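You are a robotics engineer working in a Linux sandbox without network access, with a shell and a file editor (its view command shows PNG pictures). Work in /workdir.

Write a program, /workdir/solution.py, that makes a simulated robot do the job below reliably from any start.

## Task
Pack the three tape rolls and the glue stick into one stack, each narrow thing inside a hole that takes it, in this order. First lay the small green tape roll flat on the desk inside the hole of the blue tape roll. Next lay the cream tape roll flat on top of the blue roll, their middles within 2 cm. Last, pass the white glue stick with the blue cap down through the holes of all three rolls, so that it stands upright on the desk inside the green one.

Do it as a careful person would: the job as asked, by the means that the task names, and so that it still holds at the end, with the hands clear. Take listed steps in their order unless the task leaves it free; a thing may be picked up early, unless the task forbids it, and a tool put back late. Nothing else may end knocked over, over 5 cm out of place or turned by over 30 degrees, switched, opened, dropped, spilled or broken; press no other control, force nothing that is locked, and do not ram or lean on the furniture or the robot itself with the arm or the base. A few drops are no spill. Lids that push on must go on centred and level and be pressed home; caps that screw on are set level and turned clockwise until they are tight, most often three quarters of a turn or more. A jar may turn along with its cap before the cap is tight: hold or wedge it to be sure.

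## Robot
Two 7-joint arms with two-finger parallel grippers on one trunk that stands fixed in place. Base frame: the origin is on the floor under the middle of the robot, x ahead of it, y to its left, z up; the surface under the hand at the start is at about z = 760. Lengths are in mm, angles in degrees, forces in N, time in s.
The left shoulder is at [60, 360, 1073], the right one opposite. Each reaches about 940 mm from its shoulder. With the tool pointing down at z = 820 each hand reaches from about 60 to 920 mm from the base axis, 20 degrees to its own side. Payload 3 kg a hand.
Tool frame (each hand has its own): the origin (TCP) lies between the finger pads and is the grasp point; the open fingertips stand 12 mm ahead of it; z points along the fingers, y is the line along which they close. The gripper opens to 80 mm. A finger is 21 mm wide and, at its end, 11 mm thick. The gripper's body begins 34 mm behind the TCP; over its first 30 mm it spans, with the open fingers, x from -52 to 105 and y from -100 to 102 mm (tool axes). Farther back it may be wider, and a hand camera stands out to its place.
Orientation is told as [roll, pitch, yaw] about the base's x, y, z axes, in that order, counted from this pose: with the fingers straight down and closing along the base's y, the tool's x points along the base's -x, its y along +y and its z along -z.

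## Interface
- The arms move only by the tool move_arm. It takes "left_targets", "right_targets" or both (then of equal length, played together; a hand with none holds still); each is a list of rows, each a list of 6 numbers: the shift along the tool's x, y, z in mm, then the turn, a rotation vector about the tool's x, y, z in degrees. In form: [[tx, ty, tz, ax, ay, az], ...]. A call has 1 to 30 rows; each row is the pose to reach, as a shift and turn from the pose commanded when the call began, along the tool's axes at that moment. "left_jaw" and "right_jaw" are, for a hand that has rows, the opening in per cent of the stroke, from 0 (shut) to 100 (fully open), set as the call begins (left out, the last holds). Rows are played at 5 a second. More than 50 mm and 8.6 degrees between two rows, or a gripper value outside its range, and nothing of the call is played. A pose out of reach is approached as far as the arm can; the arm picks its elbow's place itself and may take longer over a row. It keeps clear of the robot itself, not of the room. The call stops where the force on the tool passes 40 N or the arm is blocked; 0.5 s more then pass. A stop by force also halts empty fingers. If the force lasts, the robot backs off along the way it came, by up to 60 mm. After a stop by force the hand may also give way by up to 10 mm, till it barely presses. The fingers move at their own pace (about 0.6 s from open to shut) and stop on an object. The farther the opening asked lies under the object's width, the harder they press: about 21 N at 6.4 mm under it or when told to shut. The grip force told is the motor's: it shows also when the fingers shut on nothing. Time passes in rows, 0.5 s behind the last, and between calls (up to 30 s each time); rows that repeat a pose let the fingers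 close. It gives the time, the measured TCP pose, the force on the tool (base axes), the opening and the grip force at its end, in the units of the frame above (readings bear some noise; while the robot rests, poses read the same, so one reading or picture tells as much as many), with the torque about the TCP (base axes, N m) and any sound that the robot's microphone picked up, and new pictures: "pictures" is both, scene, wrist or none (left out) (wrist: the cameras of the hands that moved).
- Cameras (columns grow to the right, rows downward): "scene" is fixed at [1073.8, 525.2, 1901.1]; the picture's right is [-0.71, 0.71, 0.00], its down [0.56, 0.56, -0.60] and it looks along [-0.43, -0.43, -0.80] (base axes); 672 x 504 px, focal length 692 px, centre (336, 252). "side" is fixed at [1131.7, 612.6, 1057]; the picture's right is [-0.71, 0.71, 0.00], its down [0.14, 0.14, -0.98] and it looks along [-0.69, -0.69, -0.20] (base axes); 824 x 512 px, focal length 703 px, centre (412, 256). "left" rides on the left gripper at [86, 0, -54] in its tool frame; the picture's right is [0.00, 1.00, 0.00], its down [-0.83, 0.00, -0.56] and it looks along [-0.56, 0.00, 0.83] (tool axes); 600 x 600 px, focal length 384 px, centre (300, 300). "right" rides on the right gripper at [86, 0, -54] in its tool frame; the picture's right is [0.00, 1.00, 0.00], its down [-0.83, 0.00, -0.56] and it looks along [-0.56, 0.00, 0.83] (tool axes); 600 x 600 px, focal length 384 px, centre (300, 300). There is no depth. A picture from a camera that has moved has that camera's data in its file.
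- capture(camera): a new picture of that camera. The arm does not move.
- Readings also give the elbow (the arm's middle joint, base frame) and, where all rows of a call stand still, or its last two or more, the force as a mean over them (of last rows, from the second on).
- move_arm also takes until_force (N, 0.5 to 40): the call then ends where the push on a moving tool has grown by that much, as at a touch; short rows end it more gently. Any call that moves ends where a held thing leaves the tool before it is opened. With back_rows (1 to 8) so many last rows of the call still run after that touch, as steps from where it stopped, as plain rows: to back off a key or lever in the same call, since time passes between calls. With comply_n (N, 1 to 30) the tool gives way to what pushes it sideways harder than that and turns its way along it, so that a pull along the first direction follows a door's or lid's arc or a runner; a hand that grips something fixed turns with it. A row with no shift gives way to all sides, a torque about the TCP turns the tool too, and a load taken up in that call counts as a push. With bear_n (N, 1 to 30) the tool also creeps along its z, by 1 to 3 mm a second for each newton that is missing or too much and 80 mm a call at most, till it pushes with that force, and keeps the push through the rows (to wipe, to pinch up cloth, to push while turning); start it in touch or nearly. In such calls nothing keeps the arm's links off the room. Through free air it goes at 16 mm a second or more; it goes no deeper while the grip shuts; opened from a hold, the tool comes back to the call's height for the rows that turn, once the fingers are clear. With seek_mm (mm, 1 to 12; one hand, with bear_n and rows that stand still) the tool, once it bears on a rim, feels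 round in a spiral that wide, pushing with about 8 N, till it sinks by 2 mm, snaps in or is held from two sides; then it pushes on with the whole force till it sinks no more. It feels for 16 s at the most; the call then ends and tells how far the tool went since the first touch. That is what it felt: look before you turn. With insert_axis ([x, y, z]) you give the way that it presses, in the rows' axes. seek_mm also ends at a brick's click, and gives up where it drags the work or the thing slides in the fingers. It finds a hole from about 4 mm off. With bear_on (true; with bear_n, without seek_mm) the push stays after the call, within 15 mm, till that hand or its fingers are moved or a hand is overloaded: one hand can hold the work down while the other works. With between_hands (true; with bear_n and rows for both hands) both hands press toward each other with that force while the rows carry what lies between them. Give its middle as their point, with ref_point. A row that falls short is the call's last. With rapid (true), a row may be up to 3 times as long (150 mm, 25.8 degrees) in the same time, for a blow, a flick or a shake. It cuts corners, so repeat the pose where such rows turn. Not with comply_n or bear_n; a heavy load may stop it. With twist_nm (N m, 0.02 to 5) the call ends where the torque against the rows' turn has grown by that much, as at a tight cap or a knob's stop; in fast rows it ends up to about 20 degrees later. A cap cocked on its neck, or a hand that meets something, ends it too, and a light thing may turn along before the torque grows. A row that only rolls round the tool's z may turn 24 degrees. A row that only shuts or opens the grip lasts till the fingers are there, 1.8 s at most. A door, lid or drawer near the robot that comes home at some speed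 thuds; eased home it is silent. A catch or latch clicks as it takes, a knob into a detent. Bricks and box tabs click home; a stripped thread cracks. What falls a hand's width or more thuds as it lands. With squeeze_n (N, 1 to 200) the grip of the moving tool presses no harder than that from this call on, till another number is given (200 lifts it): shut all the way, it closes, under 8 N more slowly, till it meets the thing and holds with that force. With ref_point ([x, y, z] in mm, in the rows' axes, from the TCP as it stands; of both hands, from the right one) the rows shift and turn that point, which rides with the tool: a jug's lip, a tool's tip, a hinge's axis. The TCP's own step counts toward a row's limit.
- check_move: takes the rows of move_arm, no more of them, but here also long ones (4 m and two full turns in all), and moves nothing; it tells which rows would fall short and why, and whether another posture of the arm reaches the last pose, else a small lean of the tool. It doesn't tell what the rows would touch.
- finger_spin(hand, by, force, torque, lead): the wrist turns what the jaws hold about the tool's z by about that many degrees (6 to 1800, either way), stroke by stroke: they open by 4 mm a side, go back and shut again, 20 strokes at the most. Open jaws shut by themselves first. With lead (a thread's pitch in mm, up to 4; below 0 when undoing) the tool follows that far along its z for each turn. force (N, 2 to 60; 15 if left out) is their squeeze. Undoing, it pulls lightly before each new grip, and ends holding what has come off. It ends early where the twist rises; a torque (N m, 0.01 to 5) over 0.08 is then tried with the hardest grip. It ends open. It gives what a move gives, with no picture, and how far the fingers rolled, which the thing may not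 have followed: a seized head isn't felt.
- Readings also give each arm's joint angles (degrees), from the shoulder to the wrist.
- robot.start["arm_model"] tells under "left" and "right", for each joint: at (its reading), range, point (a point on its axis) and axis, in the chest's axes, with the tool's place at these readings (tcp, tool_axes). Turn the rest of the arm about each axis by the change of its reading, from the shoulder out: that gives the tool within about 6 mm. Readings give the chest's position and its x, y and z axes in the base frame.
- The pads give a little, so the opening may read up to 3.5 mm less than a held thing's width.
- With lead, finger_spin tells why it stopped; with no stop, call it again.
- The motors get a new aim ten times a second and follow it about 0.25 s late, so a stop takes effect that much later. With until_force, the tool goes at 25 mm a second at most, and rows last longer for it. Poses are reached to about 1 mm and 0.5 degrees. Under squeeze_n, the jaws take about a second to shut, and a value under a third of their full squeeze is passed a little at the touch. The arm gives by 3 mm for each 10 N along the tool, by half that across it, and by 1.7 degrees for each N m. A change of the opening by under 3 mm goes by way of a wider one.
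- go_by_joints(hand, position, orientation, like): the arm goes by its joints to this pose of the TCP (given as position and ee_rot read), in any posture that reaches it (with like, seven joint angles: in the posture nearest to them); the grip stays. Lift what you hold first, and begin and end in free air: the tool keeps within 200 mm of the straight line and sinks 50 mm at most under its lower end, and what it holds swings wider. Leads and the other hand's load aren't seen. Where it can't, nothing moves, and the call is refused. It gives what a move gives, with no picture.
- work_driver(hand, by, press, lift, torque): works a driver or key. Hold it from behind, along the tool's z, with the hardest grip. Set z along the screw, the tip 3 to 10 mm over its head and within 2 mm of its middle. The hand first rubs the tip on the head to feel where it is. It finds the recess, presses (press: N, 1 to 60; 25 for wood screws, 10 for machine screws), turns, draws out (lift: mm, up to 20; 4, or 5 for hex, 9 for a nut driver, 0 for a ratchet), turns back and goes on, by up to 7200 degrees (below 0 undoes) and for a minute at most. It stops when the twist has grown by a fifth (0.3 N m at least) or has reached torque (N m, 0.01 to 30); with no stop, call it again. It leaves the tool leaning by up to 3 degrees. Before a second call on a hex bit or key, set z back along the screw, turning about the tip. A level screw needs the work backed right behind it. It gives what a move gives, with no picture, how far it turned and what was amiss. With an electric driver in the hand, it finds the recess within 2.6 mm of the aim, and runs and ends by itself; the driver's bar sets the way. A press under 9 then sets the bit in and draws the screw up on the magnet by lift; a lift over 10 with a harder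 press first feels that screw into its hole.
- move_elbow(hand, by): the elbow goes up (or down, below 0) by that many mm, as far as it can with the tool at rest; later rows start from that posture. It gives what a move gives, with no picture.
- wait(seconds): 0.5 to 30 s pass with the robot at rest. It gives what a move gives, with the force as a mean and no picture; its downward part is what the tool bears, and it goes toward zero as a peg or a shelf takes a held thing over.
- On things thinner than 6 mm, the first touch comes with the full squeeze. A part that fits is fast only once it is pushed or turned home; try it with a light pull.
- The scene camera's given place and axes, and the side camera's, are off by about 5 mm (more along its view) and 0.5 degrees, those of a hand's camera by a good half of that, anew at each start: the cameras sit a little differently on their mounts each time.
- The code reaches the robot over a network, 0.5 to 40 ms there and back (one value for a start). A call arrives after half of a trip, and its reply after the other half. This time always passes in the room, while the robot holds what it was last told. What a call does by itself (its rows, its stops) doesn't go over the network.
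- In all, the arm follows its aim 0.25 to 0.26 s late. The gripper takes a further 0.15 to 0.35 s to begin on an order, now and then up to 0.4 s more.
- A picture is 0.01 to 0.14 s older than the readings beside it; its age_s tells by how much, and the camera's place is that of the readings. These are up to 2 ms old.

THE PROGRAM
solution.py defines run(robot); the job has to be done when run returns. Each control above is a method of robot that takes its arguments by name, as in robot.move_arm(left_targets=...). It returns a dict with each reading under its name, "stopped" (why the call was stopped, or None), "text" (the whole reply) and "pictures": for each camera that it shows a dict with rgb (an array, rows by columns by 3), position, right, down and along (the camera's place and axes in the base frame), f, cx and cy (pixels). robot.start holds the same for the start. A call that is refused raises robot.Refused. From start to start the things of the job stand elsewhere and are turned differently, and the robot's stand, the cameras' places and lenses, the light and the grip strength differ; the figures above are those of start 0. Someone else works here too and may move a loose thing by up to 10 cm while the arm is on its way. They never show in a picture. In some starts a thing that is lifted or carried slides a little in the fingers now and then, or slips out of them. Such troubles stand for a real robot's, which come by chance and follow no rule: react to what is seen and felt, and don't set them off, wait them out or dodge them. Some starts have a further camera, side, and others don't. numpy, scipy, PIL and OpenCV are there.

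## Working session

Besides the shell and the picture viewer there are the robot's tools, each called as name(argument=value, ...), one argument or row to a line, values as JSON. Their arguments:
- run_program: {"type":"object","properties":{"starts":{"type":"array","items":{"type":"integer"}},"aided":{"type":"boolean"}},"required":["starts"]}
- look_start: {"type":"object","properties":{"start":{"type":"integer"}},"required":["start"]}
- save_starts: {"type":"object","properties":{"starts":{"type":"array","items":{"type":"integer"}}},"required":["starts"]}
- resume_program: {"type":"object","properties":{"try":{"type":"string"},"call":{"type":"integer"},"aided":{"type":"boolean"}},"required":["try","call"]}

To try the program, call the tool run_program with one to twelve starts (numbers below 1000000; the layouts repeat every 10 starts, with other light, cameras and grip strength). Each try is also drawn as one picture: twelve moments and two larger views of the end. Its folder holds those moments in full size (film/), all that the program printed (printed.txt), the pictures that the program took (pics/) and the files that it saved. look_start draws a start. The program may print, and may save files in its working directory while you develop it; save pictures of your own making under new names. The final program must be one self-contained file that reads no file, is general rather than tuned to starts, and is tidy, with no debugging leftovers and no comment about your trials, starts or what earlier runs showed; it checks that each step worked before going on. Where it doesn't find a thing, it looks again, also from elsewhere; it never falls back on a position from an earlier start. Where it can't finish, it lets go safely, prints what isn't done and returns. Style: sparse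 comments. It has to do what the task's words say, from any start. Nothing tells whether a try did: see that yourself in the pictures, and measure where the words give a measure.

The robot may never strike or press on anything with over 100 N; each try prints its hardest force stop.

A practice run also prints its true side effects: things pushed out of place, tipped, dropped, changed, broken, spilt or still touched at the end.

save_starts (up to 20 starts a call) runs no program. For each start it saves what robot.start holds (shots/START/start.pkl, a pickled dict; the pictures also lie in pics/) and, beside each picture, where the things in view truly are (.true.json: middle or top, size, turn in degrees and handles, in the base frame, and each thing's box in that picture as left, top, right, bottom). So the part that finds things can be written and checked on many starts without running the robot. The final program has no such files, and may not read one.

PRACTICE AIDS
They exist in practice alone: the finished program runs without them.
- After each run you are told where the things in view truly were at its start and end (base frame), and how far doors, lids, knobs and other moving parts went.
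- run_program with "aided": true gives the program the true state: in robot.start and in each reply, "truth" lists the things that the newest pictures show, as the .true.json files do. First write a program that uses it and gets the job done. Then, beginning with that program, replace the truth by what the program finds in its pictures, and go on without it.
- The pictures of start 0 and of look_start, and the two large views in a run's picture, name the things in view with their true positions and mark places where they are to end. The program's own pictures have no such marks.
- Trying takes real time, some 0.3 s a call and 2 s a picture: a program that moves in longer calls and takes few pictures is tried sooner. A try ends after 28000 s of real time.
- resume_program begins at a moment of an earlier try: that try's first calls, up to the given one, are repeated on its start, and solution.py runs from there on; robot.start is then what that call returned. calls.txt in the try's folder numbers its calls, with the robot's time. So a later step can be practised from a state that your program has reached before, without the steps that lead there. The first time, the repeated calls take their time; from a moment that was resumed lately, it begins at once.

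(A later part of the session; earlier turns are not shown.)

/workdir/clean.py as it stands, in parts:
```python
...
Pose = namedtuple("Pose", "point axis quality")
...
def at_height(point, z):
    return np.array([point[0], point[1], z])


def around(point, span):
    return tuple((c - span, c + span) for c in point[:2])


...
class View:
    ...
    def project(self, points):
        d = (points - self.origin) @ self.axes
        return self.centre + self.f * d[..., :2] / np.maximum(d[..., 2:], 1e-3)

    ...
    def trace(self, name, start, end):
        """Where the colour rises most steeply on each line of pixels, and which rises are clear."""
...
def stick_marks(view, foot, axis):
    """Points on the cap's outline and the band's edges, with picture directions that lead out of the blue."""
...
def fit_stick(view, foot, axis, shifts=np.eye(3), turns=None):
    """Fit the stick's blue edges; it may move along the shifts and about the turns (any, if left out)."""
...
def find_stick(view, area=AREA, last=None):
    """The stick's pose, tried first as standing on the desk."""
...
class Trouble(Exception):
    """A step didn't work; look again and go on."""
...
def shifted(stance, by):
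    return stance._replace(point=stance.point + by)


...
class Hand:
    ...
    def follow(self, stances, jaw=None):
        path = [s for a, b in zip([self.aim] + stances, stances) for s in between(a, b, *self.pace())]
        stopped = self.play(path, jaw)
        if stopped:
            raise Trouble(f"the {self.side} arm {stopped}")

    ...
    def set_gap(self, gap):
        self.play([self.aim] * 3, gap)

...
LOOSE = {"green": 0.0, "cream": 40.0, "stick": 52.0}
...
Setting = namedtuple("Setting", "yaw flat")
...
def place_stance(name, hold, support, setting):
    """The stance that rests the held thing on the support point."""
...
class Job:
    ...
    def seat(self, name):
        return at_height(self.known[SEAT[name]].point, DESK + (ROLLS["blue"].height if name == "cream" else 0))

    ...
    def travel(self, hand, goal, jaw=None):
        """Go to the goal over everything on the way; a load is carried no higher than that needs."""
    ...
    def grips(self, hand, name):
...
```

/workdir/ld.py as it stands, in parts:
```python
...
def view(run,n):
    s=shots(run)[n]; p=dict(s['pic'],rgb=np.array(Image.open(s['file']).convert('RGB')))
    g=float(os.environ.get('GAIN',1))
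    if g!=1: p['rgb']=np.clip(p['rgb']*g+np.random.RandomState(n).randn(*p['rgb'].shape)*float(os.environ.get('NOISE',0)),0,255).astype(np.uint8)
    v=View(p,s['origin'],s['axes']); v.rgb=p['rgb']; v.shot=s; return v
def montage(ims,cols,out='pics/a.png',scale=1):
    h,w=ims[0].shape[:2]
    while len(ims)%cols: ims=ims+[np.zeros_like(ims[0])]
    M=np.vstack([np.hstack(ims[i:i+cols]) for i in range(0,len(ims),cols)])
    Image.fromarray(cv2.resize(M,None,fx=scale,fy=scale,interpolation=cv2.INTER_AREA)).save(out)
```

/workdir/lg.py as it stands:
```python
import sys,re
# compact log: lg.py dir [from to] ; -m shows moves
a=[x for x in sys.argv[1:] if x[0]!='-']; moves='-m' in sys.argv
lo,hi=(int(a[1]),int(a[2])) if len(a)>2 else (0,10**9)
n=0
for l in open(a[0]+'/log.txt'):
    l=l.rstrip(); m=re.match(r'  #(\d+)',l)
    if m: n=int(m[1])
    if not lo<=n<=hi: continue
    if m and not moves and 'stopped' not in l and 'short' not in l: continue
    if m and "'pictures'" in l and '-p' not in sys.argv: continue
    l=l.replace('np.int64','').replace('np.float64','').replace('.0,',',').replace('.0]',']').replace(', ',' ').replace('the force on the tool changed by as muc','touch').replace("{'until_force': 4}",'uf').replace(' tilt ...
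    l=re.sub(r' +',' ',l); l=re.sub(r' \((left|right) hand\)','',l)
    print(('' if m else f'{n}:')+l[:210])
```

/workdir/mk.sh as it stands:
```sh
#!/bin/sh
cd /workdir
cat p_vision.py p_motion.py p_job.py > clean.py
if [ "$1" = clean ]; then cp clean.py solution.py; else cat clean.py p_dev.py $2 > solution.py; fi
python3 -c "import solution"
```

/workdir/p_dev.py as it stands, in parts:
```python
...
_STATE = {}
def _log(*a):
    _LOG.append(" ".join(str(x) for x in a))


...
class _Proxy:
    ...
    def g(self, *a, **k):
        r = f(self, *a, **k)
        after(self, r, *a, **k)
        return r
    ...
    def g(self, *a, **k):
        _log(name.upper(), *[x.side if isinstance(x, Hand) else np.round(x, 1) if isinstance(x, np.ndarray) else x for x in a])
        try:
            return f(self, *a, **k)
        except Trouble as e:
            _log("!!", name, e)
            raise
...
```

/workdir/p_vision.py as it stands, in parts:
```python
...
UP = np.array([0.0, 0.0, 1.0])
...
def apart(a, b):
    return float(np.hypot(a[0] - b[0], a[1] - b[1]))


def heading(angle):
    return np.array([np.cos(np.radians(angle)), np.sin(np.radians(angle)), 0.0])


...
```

```bash
cd /workdir && cat > scen.py <<'E'

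_place0 = Job.place


def _place(self, hand, spot=None):
    todo = _STATE.setdefault("todo", dict(KIND))
    rng = _STATE.setdefault("rng", np.random.RandomState(int(abs(self.robot.start["pictures"]["scene"]["position"][0]) * 10) + SEED))
    name = hand.load
    if spot is None and name in todo:
        lo, hi, rise, lean = todo.pop(name)
        for _ in range(200):
            p = self.seat(name) + heading(rng.uniform(0, 360)) * rng.uniform(lo, hi)
            if 610 < p[0] < 720 and apart(p, hand.shoulder) < 760 or hi < 100 and apart(p, hand.shoulder) < 785:
                break
        st = place_stance(name, hand.hold, p, Setting(hand.aim.yaw, False))
        st = shifted(st, UP * rise)._replace(lean=heading(rng.uniform(0, 360)) * lean)
        _log("SCENARIO", name, np.round(p - self.seat(name)))
        self.travel(hand, shifted(st, UP * 20))
        hand.follow([st])
        hand.set_gap(LOOSE[name] if name == "green" else 70)
        hand.follow([shifted(st, UP * 50)])
        raise Trouble("scenario drop of " + name)
    return _place0(self, hand, spot)


Job.place = _place
E
cat > mks.sh <<'E'
#!/bin/sh
cd /workdir; (echo "KIND=$1"; echo "SEED=${2:-0}"; cat scen.py) > scen_.py; ./mk.sh dev scen_.py
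E
chmod +x mks.sh; ./mks.sh "dict(stick=(130,220,50,22))"
```

```text
(no output)
```

run_program(
  starts=[10,11,12,13,15,16],
  aided=true,
)

```text
start 10: the program ran to its end; ended at 316 s after 199 calls; force stops 0; side effects: none; picture: runs/010_start10/film.png
truly, at the start (base frame, mm): insulating tape middle [626.0, 286.0, 769.0], turned 1.0 degrees; desk top top [950.0, -150.0, 760.0], turned -90.0 degrees; masking tape middle [619.0, -430.0, 772.0], turned -31.0 degrees; masking tape middle [620.0, -161.0, 772.0], turned -90.0 degrees; glue stick middle [777.0, 155.0, 808.0], turned 9.0 degrees; usb stick middle [835.0, -435.0, 764.0], turned -70.0 degrees; art brush middle [828.0, -220.0, 765.0], turned -88.0 degrees; marker pen middle [855.0, -200.0, 769.0], turned -93.0 degrees; printed enclosure middle [915.0, -330.0, 771.0], turned -90.0 degrees; brass nozzle middle [907.0, -435.0, 769.0], turned -90.0 degrees; sponge middle [855.0, 220.0, 776.0]; nozzle dish middle [920.0, -435.0, 767.0], turned 0.0 degrees; printed plaque middle [912.0, -215.0, 767.0], turned -90.0 degrees; brass nozzle middle [931.0, -435.0, 769.0], turned -90.0 degrees
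truly, at the end (base frame, mm): insulating tape middle [619.0, -157.0, 769.0], turned 6.0 degrees; desk top top [950.0, -150.0, 760.0], turned -90.0 degrees; masking tape middle [620.0, -161.0, 797.0], turned -42.0 degrees; masking tape middle [620.0, -161.0, 772.0], turned -90.0 degrees; glue stick middle [618.0, -156.0, 808.0], turned 47.0 degrees
truly, parts that move: bench scale tare button slides from 0 (shut) to 2 (open) mm: -0 at the start, -0 to -0 on the way, -0 at the end; dryer start key slides from 0 (shut) to 2 (open) mm: -0 at the start, -0 to -0 on the way, -0 at the end; dryer dial turns from 0 (shut) to 120 (open) degrees: 0 at the start, 0 to 0 on the way, 0 at the end; top cabinet drawer slides from 0 (shut) to 335 (open) mm: 0 at the start, 0 to 0 on the way, 0 at the end; second cabinet drawer slides from 0 (shut) to 335 (open) mm: 0 at the start, 0 to 0 on the way, 0 at the end; small printer spool turntable turns from 0 (shut) to 360 (open) degrees: -0 at the start, -0 to -0 on the way, -0 at the end
Trying again: the right arm stopped in row 3 (right hand): the held thing left the tool; the commanded pose is now the measured one.
Trying again: scenario drop of stick.
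Trying again: the left arm stopped in row 7 (left hand): the held thing left the tool; the commanded pose is now the measured one.
Done: the rolls are stacked and the glue stick stands inside them.

start 11: the program ran to its end; ended at 293 s after 186 calls; force stops 0; side effects: none; picture: runs/010_start11/film.png
truly, at the start (base frame, mm): insulating tape middle [541.0, 46.0, 769.0], turned 146.0 degrees; desk top top [900.0, -150.0, 760.0], turned -90.0 degrees; masking tape middle [627.0, -390.0, 772.0], turned 104.0 degrees; masking tape middle [597.0, -82.0, 772.0], turned -90.0 degrees; glue stick middle [583.0, 178.0, 808.0], turned 60.0 degrees; sponge middle [805.0, 220.0, 776.0]; bench scale tare button middle [799.0, -5.0, 779.0], slid to -0.0 (shut 0.0, open 2.0); sanding block middle [915.0, 220.0, 776.0], turned -10.0 degrees; bench scale middle [885.0, 50.0, 769.0], turned -90.0 degrees; folded cleaning cloth middle [870.0, 390.0, 770.0], turned -86.0 degrees; filler tin lid middle [798.0, -85.0, 762.0], turned -65.0 degrees; art brush middle [778.0, -220.0, 765.0], turned -88.0 degrees
truly, at the end (base frame, mm): insulating tape middle [597.0, -81.0, 769.0], turned 146.0 degrees; desk top top [900.0, -150.0, 760.0], turned -90.0 degrees; masking tape middle [596.0, -82.0, 797.0], turned 104.0 degrees; masking tape middle [597.0, -82.0, 772.0], turned -90.0 degrees; glue stick middle [596.0, -81.0, 808.0], turned 150.0 degrees; usb stick middle [785.0, -435.0, 764.0], turned -70.0 degrees
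truly, parts that move: bench scale tare button slides from 0 (shut) to 2 (open) mm: -0 at the start, -0 to -0 on the way, -0 at the end; dryer dial turns from 0 (shut) to 120 (open) degrees: 0 at the start, 0 to 0 on the way, 0 at the end; dryer start key slides from 0 (shut) to 2 (open) mm: -0 at the start, -0 to -0 on the way, -0 at the end; top cabinet drawer slides from 0 (shut) to 335 (open) mm: 0 at the start, 0 to 0 on the way, 0 at the end; second cabinet drawer slides from 0 (shut) to 335 (open) mm: 0 at the start, 0 to 0 on the way, 0 at the end
Trying again: scenario drop of stick.
Done: the rolls are stacked and the glue stick stands inside them.

start 12: the program ran to its end; ended at 242 s after 145 calls; force stops 0; side effects: glue stick tipped; picture: runs/010_start12/film.png
truly, at the start (base frame, mm): insulating tape middle [621.0, 50.0, 769.0], turned 91.0 degrees; desk top top [900.0, -100.0, 760.0], turned -90.0 degrees; masking tape middle [603.0, -345.0, 772.0], turned 171.0 degrees; masking tape middle [654.0, -85.0, 772.0], turned -90.0 degrees; glue stick middle [701.0, 289.0, 808.0], turned -101.0 degrees; sponge middle [805.0, 270.0, 776.0]; bench scale tare button middle [799.0, 45.0, 779.0], slid to -0.0 (shut 0.0, open 2.0); art brush middle [778.0, -170.0, 765.0], turned -88.0 degrees; sanding block middle [915.0, 270.0, 776.0], turned -10.0 degrees; bench scale middle [885.0, 100.0, 769.0], turned -90.0 degrees; usb stick middle [785.0, -385.0, 764.0], turned -70.0 degrees
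truly, at the end (base frame, mm): insulating tape middle [655.0, -89.0, 769.0], turned 94.0 degrees; desk top top [900.0, -100.0, 760.0], turned -90.0 degrees; masking tape middle [653.0, -85.0, 797.0], turned 172.0 degrees; masking tape middle [654.0, -85.0, 772.0], turned -90.0 degrees; glue stick middle [612.0, 54.0, 773.0], turned -178.0 degrees; usb stick middle [785.0, -385.0, 764.0], turned -70.0 degrees
truly, parts that move: bench scale tare button slides from 0 (shut) to 2 (open) mm: -0 at the start, -0 to -0 on the way, -0 at the end; dryer start key slides from 0 (shut) to 2 (open) mm: -0 at the start, -0 to -0 on the way, -0 at the end; dryer dial turns from 0 (shut) to 120 (open) degrees: 0 at the start, 0 to 0 on the way, 0 at the end
Trying again: scenario drop of stick.
Trying again: no way to bring the glue stick to its place was found.
Trying again: no way to bring the glue stick to its place was found.
Trying again: no way to bring the glue stick to its place was found.
Trying again: no way to bring the glue stick to its place was found.
Trying again: no way to bring the glue stick to its place was found.
Trying again: no way to bring the glue stick to its place was found.
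Trying again: no way to bring the glue stick to its place was found.
Trying again: no way to bring the glue stick to its place was found.
Not finished, as no way to bring the glue stick to its place was found: the glue stick isn't known to stand on the desk inside the green roll.

start 13: the program ran to its end; ended at 300 s after 190 calls; force stops 0; side effects: none; picture: runs/010_start13/film.png
truly, at the start (base frame, mm): insulating tape middle [694.0, 62.0, 769.0], turned 11.0 degrees; desk top top [900.0, -200.0, 760.0], turned -90.0 degrees; masking tape middle [578.0, -547.0, 772.0], turned 0.0 degrees; masking tape middle [615.0, -159.0, 772.0], turned -90.0 degrees; glue stick middle [644.0, -53.0, 808.0], turned -23.0 degrees; bench scale tare button middle [799.0, -55.0, 779.0], slid to -0.0 (shut 0.0, open 2.0); sponge middle [805.0, 170.0, 776.0]; art brush middle [778.0, -270.0, 765.0], turned -88.0 degrees; filler tin lid middle [798.0, -135.0, 762.0], turned -65.0 degrees; usb stick middle [785.0, -485.0, 764.0], turned -70.0 degrees; bench scale middle [885.0, 0.0, 769.0], turned -90.0 degrees; marker pen middle [805.0, -250.0, 769.0], turned -93.0 degrees; printed enclosure middle [865.0, -380.0, 771.0], turned -90.0 degrees; brass nozzle middle [857.0, -485.0, 769.0], turned -90.0 degrees; filler tin middle [865.0, -165.0, 771.0], turned -90.0 degrees; sanding block middle [915.0, 170.0, 776.0], turned -10.0 degrees
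truly, at the end (base frame, mm): insulating tape middle [617.0, -160.0, 769.0], turned 7.0 degrees; desk top top [900.0, -200.0, 760.0], turned -90.0 degrees; masking tape middle [614.0, -160.0, 797.0], turned -1.0 degrees; masking tape middle [615.0, -159.0, 772.0], turned -90.0 degrees; glue stick middle [615.0, -161.0, 808.0], turned 165.0 degrees; usb stick middle [785.0, -485.0, 764.0], turned -70.0 degrees
truly, parts that move: bench scale tare button slides from 0 (shut) to 2 (open) mm: -0 at the start, -0 to -0 on the way, -0 at the end; dryer dial turns from 0 (shut) to 120 (open) degrees: 0 at the start, 0 to 0 on the way, 0 at the end; dryer start key slides from 0 (shut) to 2 (open) mm: -0 at the start, -0 to -0 on the way, -0 at the end; top cabinet drawer slides from 0 (shut) to 335 (open) mm: 0 at the start, 0 to 0 on the way, 0 at the end; small printer spool turntable turns from 0 (shut) to 360 (open) degrees: -0 at the start, -0 to -0 on the way, -0 at the end
Trying again: the green roll isn't where it was.
Trying again: scenario drop of stick.
Done: the rolls are stacked and the glue stick stands inside them.

start 15: the program ran to its end; ended at 197 s after 119 calls; force stops 0; side effects: none; picture: runs/010_start15/film.png
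truly, at the start (base frame, mm): insulating tape middle [677.0, 127.0, 769.0], turned 32.0 degrees; desk top top [900.0, -100.0, 760.0], turned -90.0 degrees; masking tape middle [604.0, -402.0, 772.0], turned 170.0 degrees; masking tape middle [658.0, -139.0, 772.0], turned -90.0 degrees; glue stick middle [620.0, 290.0, 808.0], turned -70.0 degrees; bench scale tare button middle [799.0, 45.0, 779.0], slid to -0.0 (shut 0.0, open 2.0); sponge middle [805.0, 270.0, 776.0]; usb stick middle [785.0, -385.0, 764.0], turned -70.0 degrees; art brush middle [778.0, -170.0, 765.0], turned -88.0 degrees; filler tin lid middle [798.0, -35.0, 762.0], turned -65.0 degrees
truly, at the end (base frame, mm): insulating tape middle [658.0, -136.0, 769.0], turned 35.0 degrees; desk top top [900.0, -100.0, 760.0], turned -90.0 degrees; masking tape middle [658.0, -138.0, 797.0], turned 170.0 degrees; masking tape middle [658.0, -139.0, 772.0], turned -90.0 degrees; glue stick middle [658.0, -136.0, 808.0], turned -89.0 degrees; small printer dial middle [615.0, -791.0, 803.0], turned to 0.0 degrees (shut 0.0, open 120.0); usb stick middle [785.0, -385.0, 764.0], turned -70.0 degrees
truly, parts that move: bench scale tare button slides from 0 (shut) to 2 (open) mm: -0 at the start, -0 to -0 on the way, -0 at the end; small printer spool turntable turns from 0 (shut) to 360 (open) degrees: -0 at the start, -0 to -0 on the way, -0 at the end; dryer start key slides from 0 (shut) to 2 (open) mm: -0 at the start, -0 to -0 on the way, -0 at the end; dryer dial turns from 0 (shut) to 120 (open) degrees: 0 at the start, 0 to 0 on the way, 0 at the end; small printer dial turns from 0 (shut) to 120 (open) degrees: 0 at the start, 0 to 0 on the way, 0 at the end
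Trying again: scenario drop of stick.
Done: the rolls are stacked and the glue stick stands inside them.

start 16: the program ran to its end; ended at 252 s after 149 calls; force stops 0; side effects: none; picture: runs/010_start16/film.png
truly, at the start (base frame, mm): insulating tape middle [551.0, -36.0, 769.0], turned -85.0 degrees; desk top top [900.0, -200.0, 760.0], turned -90.0 degrees; masking tape middle [573.0, -325.0, 772.0], turned -134.0 degrees; masking tape middle [689.0, -143.0, 772.0], turned -90.0 degrees; glue stick middle [540.0, 147.0, 808.0], turned 157.0 degrees; sponge middle [805.0, 170.0, 776.0]; bench scale tare button middle [799.0, -55.0, 779.0], slid to -0.0 (shut 0.0, open 2.0); art brush middle [778.0, -270.0, 765.0], turned -88.0 degrees; bench scale middle [885.0, 0.0, 769.0], turned -90.0 degrees; marker pen middle [805.0, -250.0, 769.0], turned -93.0 degrees; sanding block middle [915.0, 170.0, 776.0], turned -10.0 degrees; filler tin lid middle [798.0, -135.0, 762.0], turned -65.0 degrees; usb stick middle [785.0, -485.0, 764.0], turned -70.0 degrees
truly, at the end (base frame, mm): insulating tape middle [688.0, -142.0, 769.0], turned -85.0 degrees; desk top top [900.0, -200.0, 760.0], turned -90.0 degrees; masking tape middle [689.0, -142.0, 797.0], turned -134.0 degrees; masking tape middle [689.0, -143.0, 772.0], turned -90.0 degrees; glue stick middle [688.0, -143.0, 808.0], turned 136.0 degrees; usb stick middle [785.0, -485.0, 764.0], turned -70.0 degrees; art brush middle [778.0, -270.0, 765.0], turned -88.0 degrees
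truly, parts that move: bench scale tare button slides from 0 (shut) to 2 (open) mm: -0 at the start, -0 to -0 on the way, -0 at the end; dryer dial turns from 0 (shut) to 120 (open) degrees: 0 at the start, 0 to 0 on the way, 0 at the end; dryer start key slides from 0 (shut) to 2 (open) mm: -0 at the start, -0 to -0 on the way, -0 at the end; top cabinet drawer slides from 0 (shut) to 335 (open) mm: 0 at the start, 0 to 0 on the way, 0 at the end
Trying again: scenario drop of stick.
Done: the rolls are stacked and the glue stick stands inside them.
```

```bash
cd /workdir && cat > ls.sh <<'E'
#!/bin/sh
# log from the scenario on, major lines only
python3 /workdir/lg.py /workdir/runs/$1 | sed -n "/${2:-SCENARIO}/,\$p" | grep -v "sight cream\|sight blue\|FREE_SPOT\|BRING\|!! bring\|LET_GO\|touch" | cut -c1-170 | head -${3:-30}
E
chmod +x ls.sh; ./ls.sh 010_start12 SCENARIO 12; echo; ./ls.sh 010_start10 SCENARIO 60 | grep -v "sight green"; echo;  ./ls.sh 010_start13 SCENARIO 60 | grep "PICK\|PLACE\|found"
```

```text
80:SCENARIO stick [ 27. 210. 0.]
85:SEARCH stick
87: found stick [672 126 772.4] tilt 90.0 brg -27 q 0.59 TRUE [716 103 773] tilt 90 z [757 788]
89: spot -> [624. 56. 760.]
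90:PICK left stick Grip(yaw=(-27.457849104001184) pitch=-92 side=0)
92: sight stick [672 125.9 772.4] tilt 90.0 brg -28 q 0.66 TRUE [716 103 773] tilt 90 z [757 788]
95: sight stick [672.2 125.9 772.4] tilt 90.0 brg -28 q 0.58 TRUE [716 103 773] tilt 90 z [757 788]
98: hold stick [74.9 -1.3 1.1] [-1. 0.015 0.015] [672.4 125.5 771.3] tilt 89.0 brg -27 q 0.72 TRUE [716 104 772] tilt 90 z [757 788]
99:PLACE left [624. 56. 760.]
101: hold stick [75. -1.2 1.1] [-1. 0.014 0.017] [622 104.2 851.3] tilt 90.2 brg -87 q 0.59 TRUE [625 55 851] tilt 91 z [835 868]
104: hold stick [75.2 -1.1 0.8] [-1. 0.012 0.018] [622.8 104.2 786.7] tilt 90.2 brg -87 q 0.73 TRUE [625 55 787] tilt 91 z [771 803]
110: sight stick [609.7 104.1 772.4] tilt 90.0 brg -87 q 0.67 TRUE [612 54 773] tilt 90 z [757 788]

99:SCENARIO stick [ 41. 200. 0.]
104:SEARCH stick
106: found stick [654.5 74.1 772.4] tilt 90.0 brg -84 q 0.56 TRUE [660 25 773] tilt 90 z [760 785]
108: spot -> [606. 89. 760.]
109:PICK left stick Grip(yaw=(-84.0084320110106) pitch=-52 side=0)
111: sight stick [654.1 73.4 772.4] tilt 90.0 brg -84 q 0.80 TRUE [660 25 773] tilt 90 z [760 785]
117: sight stick [654.4 73.5 772.4] tilt 90.0 brg -83 q 0.68 TRUE [660 25 773] tilt 90 z [760 785]
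120: hold stick [55.6 0.1 53.3] [-0.786 0.003 -0.619] [654.3 74.7 773.1] tilt 89.8 brg -83 q 0.80 TRUE [660 25 772] tilt 90 z [760 785]
121:PLACE left [606. 89. 760.]
123: hold stick [55.4 0.1 53.5] [-0.781 0.004 -0.624] [606.2 87.6 819] tilt 0.3 brg 123 q 0.76 TRUE [606 87 868] z [820 917]
126: hold stick [55.3 0.1 53.7] [-0.78 0.004 -0.626] [606.2 87.9 772.7] tilt 0.1 brg -23 q 0.78 TRUE [606 87 822] tilt 1 z [773 871]
132: sight stick [605.6 89 760] q 0.83 TRUE [606 88 808] z [760 857]
133:PICK left stick Grip(yaw=(0) pitch=0 side=0)
135: sight stick [605.4 88.1 760] q 0.93 TRUE [606 88 808] z [760 857]
138: sight stick [605.1 88.1 760] q 0.97 TRUE [606 88 808] z [760 857]
141: hold stick [-1.3 0.4 72.1] [ 0.008 -0. -1. ] [605.5 89.1 759.4] tilt 0.4 brg -128 q 0.79 TRUE [606 89 809] z [760 857]
142:PLACE left None
 #143 t 219.8 left rows 14 [608.5 -10.4 877.8] [0.3 0.2 -0.1] gap 0.0 stopped in row 7: the held thing left the tool; the comman
143:!! place the left arm stopped in row 7: the held thing left the tool; the commanded pose is now the measured one
145:SEARCH stick
147: found stick [608.7 76.8 772.4] tilt 90.0 brg -95 q 0.57 TRUE [604 29 773] tilt 90 z [760 785]
149: spot -> [705. 2. 760.]
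150:PICK left stick Grip(yaw=(-94.53458373491208) pitch=-48 side=0)
152: sight stick [605.1 77.5 772.4] tilt 90.0 brg -92 q 0.86 TRUE [604 29 773] tilt 90 z [760 785]
156: sight stick [605.3 77.8 772.4] tilt 90.0 brg -92 q 0.73 TRUE [604 29 773] tilt 90 z [760 785]
159: hold stick [51.3 -0.2 56.3] [-0.753 0.007 -0.658] [605.8 78.3 774.6] tilt 90.8 brg -92 q 0.78 TRUE [604 29 772] tilt 90 z [760 785]
160:PLACE left [705. 2. 760.]
162: hold stick [50.8 0. 57. ] [-0.742 0.005 -0.67 ] [704.8 3.4 820.3] tilt 0.8 brg 156 q 0.63 TRUE [705 2 870] tilt 1 z [821 918]
165: hold stick [50.7 0.1 57.1] [-0.741 0.004 -0.671] [703.6 5.7 774.2] tilt 0.6 brg -115 q 0.71 TRUE [704 4 823] tilt 1 z [775 872]
174: sight stick [704.5 0 760] q 0.97 TRUE [705 0 808] z [760 857]
175:PICK left stick Grip(yaw=(0) pitch=0 side=0)
177: sight stick [704.6 -0.1 760] q 0.92 TRUE [705 0 808] z [760 857]
180: sight stick [704.6 -0 760] q 0.97 TRUE [705 0 808] z [760 857]
183: hold stick [ 0.3 -0.3 70.4] [ 0. 0.009 -1. ] [705.1 -0.3 759.2] tilt 0.5 brg 117 q 0.81 TRUE [705 0 809] z [760 857]
184:PLACE left None
186: hold stick [ 0.2 -0.1 70.7] [-0.003 0.005 -1. ] [617.1 -152.6 837.8] tilt 0.3 brg -37 q 0.80 TRUE [617 -153 888] z [839 936]
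189: hold stick [ 0.2 -0.1 70.8] [-0.003 0.006 -1. ] [618.2 -154.2 792.2] tilt 0.3 brg -36 q 0.80 TRUE [618 -154 842] tilt 1 z [793 891]
195: sight stick [617.4 -156 760] q 0.91 TRUE [618 -156 808] z [760 857]
195:INSPECT
198: sight stick [617.9 -156.8 760] q 0.91 TRUE [618 -156 808] z [760 857]
199:cpu 50.829880949

103: found stick [685.2 -317.5 772.4] tilt 90.0 brg -39 q 0.64 TRUE [723 -349 773] tilt 90 z [759 786]
106:PICK right stick Grip(yaw=(-38.587555392670886) pitch=-88 side=0)
118:PLACE right [684. 14. 760.]
136:PICK right stick Grip(yaw=(111.86395160735908) pitch=-48 side=0)
148:PLACE right [594. 122. 760.]
163:PICK right stick Grip(yaw=(0) pitch=0 side=0)
174:PLACE right None
```

View /workdir/runs/010_start10/film.png

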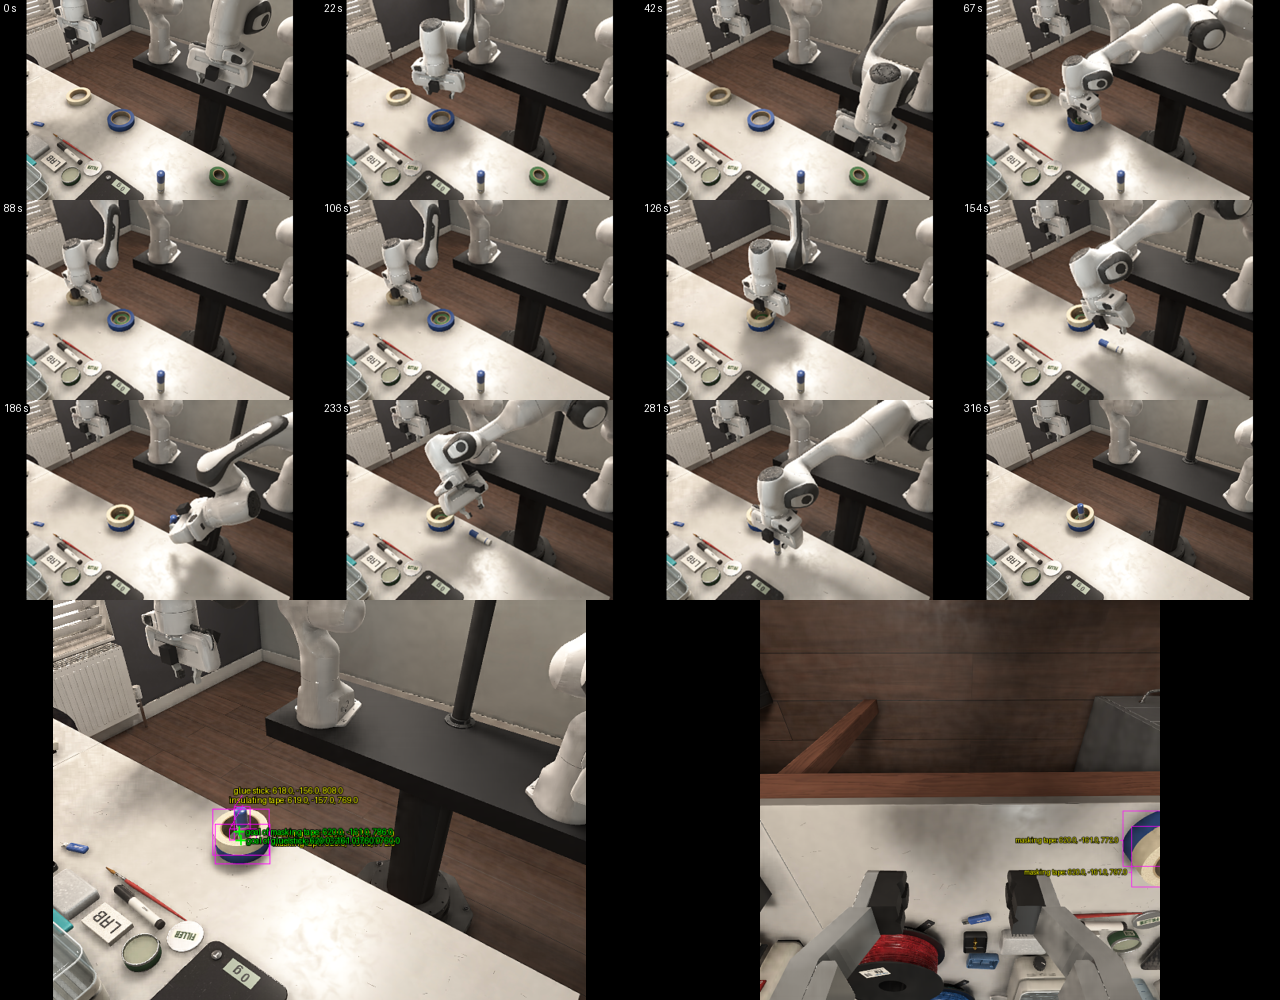

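```bash
cd /workdir && python3 lg.py runs/010_start12 110 118 -m | cut -c1-200; cat > fake.py <<'E'
import pickle,numpy as np
from clean import *
class R:
    class Refused(Exception): pass
    start=pickle.load(open('shots/2/start.pkl','rb'))
def job(stack,foot,brg):
    j=Job(R()); j.known={'blue':Pose(at_height(stack,785),UP,1),'cream':Pose(at_height(stack,810),UP,1),'green':Pose(at_height(stack,779),UP,1),'stick':Pose(at_height(foot,772.4),heading(brg),1)}
    return j
E
python3 - <<'E'
from fake import *
j=job((654,-85),(609.7,104.1),-87)
for h in j.hands: print(h.side,[(round(c),round(g.yaw),g.pitch) for c,g in j.grips(h,'stick')])
from ld import *
ims=[]
for r,n in (('010_start12',87),('010_start12',95),('010_start10',106),('010_start10',147)):
    v=view(r,n); p=find_stick(v,around(v.shot['now'][0],200))
    pts,nr=stick_marks(v,p.point,p.axis); rim=v.project(pts); pix,clear=v.trace('blue',rim+nr*4,rim-nr*4)
    im=cv2.resize(v.rgb,None,fx=3,fy=3,interpolation=cv2.INTER_CUBIC)
    for a,b,cl in zip(rim,pix,clear):
        cv2.circle(im,tuple((a*3).astype(int)),1,(255,255,0),-1)
        if cl: cv2.circle(im,tuple((b*3).astype(int)),1,(255,0,0),-1)
    m=((rim.min(0)+rim.max(0))*1.5).astype(int); im=np.pad(im,((350,350),(350,350),(0,0))); 
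    w=330 if n==95 else 165
    ims.append(cv2.resize(im[m[1]+350-w:m[1]+350+w,m[0]+350-w:m[0]+350+w],(330,330),interpolation=cv2.INTER_AREA)); q=fit_stick(v,p.point,p.axis); print(p.quality,q.quality,q.point.round(1),q.axis.round(2))
montage(ims,4)
E
```

```text
110: sight stick [609.7 104.1 772.4] tilt 90.0 brg -87 q 0.67 TRUE [612 54 773] tilt 90 z [757 788]
110:BRING stick
110:FREE_SPOT left stick
 #111 t 190.7 left rows 11 [622.3 9.3 1019.6] [0 -0.2 -30] gap 51.6
112: spot -> [ 567. -166. 760.]
112:!! bring no way to bring the glue stick to its place was found
112:SEARCH stick
 #113 t 193.1 left rows 4 [590.9 111.8 960.2] [0 -0.3 -25.3] gap 51.6
114: found stick [610.9 103.7 772.4] tilt 90.0 brg -88 q 0.69 TRUE [612 54 773] tilt 90 z [757 788]
114:BRING stick
114:FREE_SPOT left stick
 #115 t 196.3 left rows 4 [621.1 10.2 1019.6] [0.2 0 -29.9] gap 51.6
116: spot -> [ 567. -166. 760.]
116:!! bring no way to bring the glue stick to its place was found
116:SEARCH stick
 #117 t 198.8 left rows 4 [592.7 111.8 959.8] [0 -0.4 -25.1] gap 51.6
118: found stick [610.3 103.9 772.4] tilt 90.0 brg -88 q 0.67 TRUE [612 54 773] tilt 90 z [757 788]
118:BRING stick
118:FREE_SPOT left stick
left [(278, -87, -92), (279, -87, -88)]
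right []
0.5333333333333333 0.7777777777777778 [683.3 121.9 748.5] [ 0.87 -0.47  0.15]Traceback (most recent call last):
  File "<stdin>", line 8, in <module>
AttributeError: 'NoneType' object has no attribute 'point'
```

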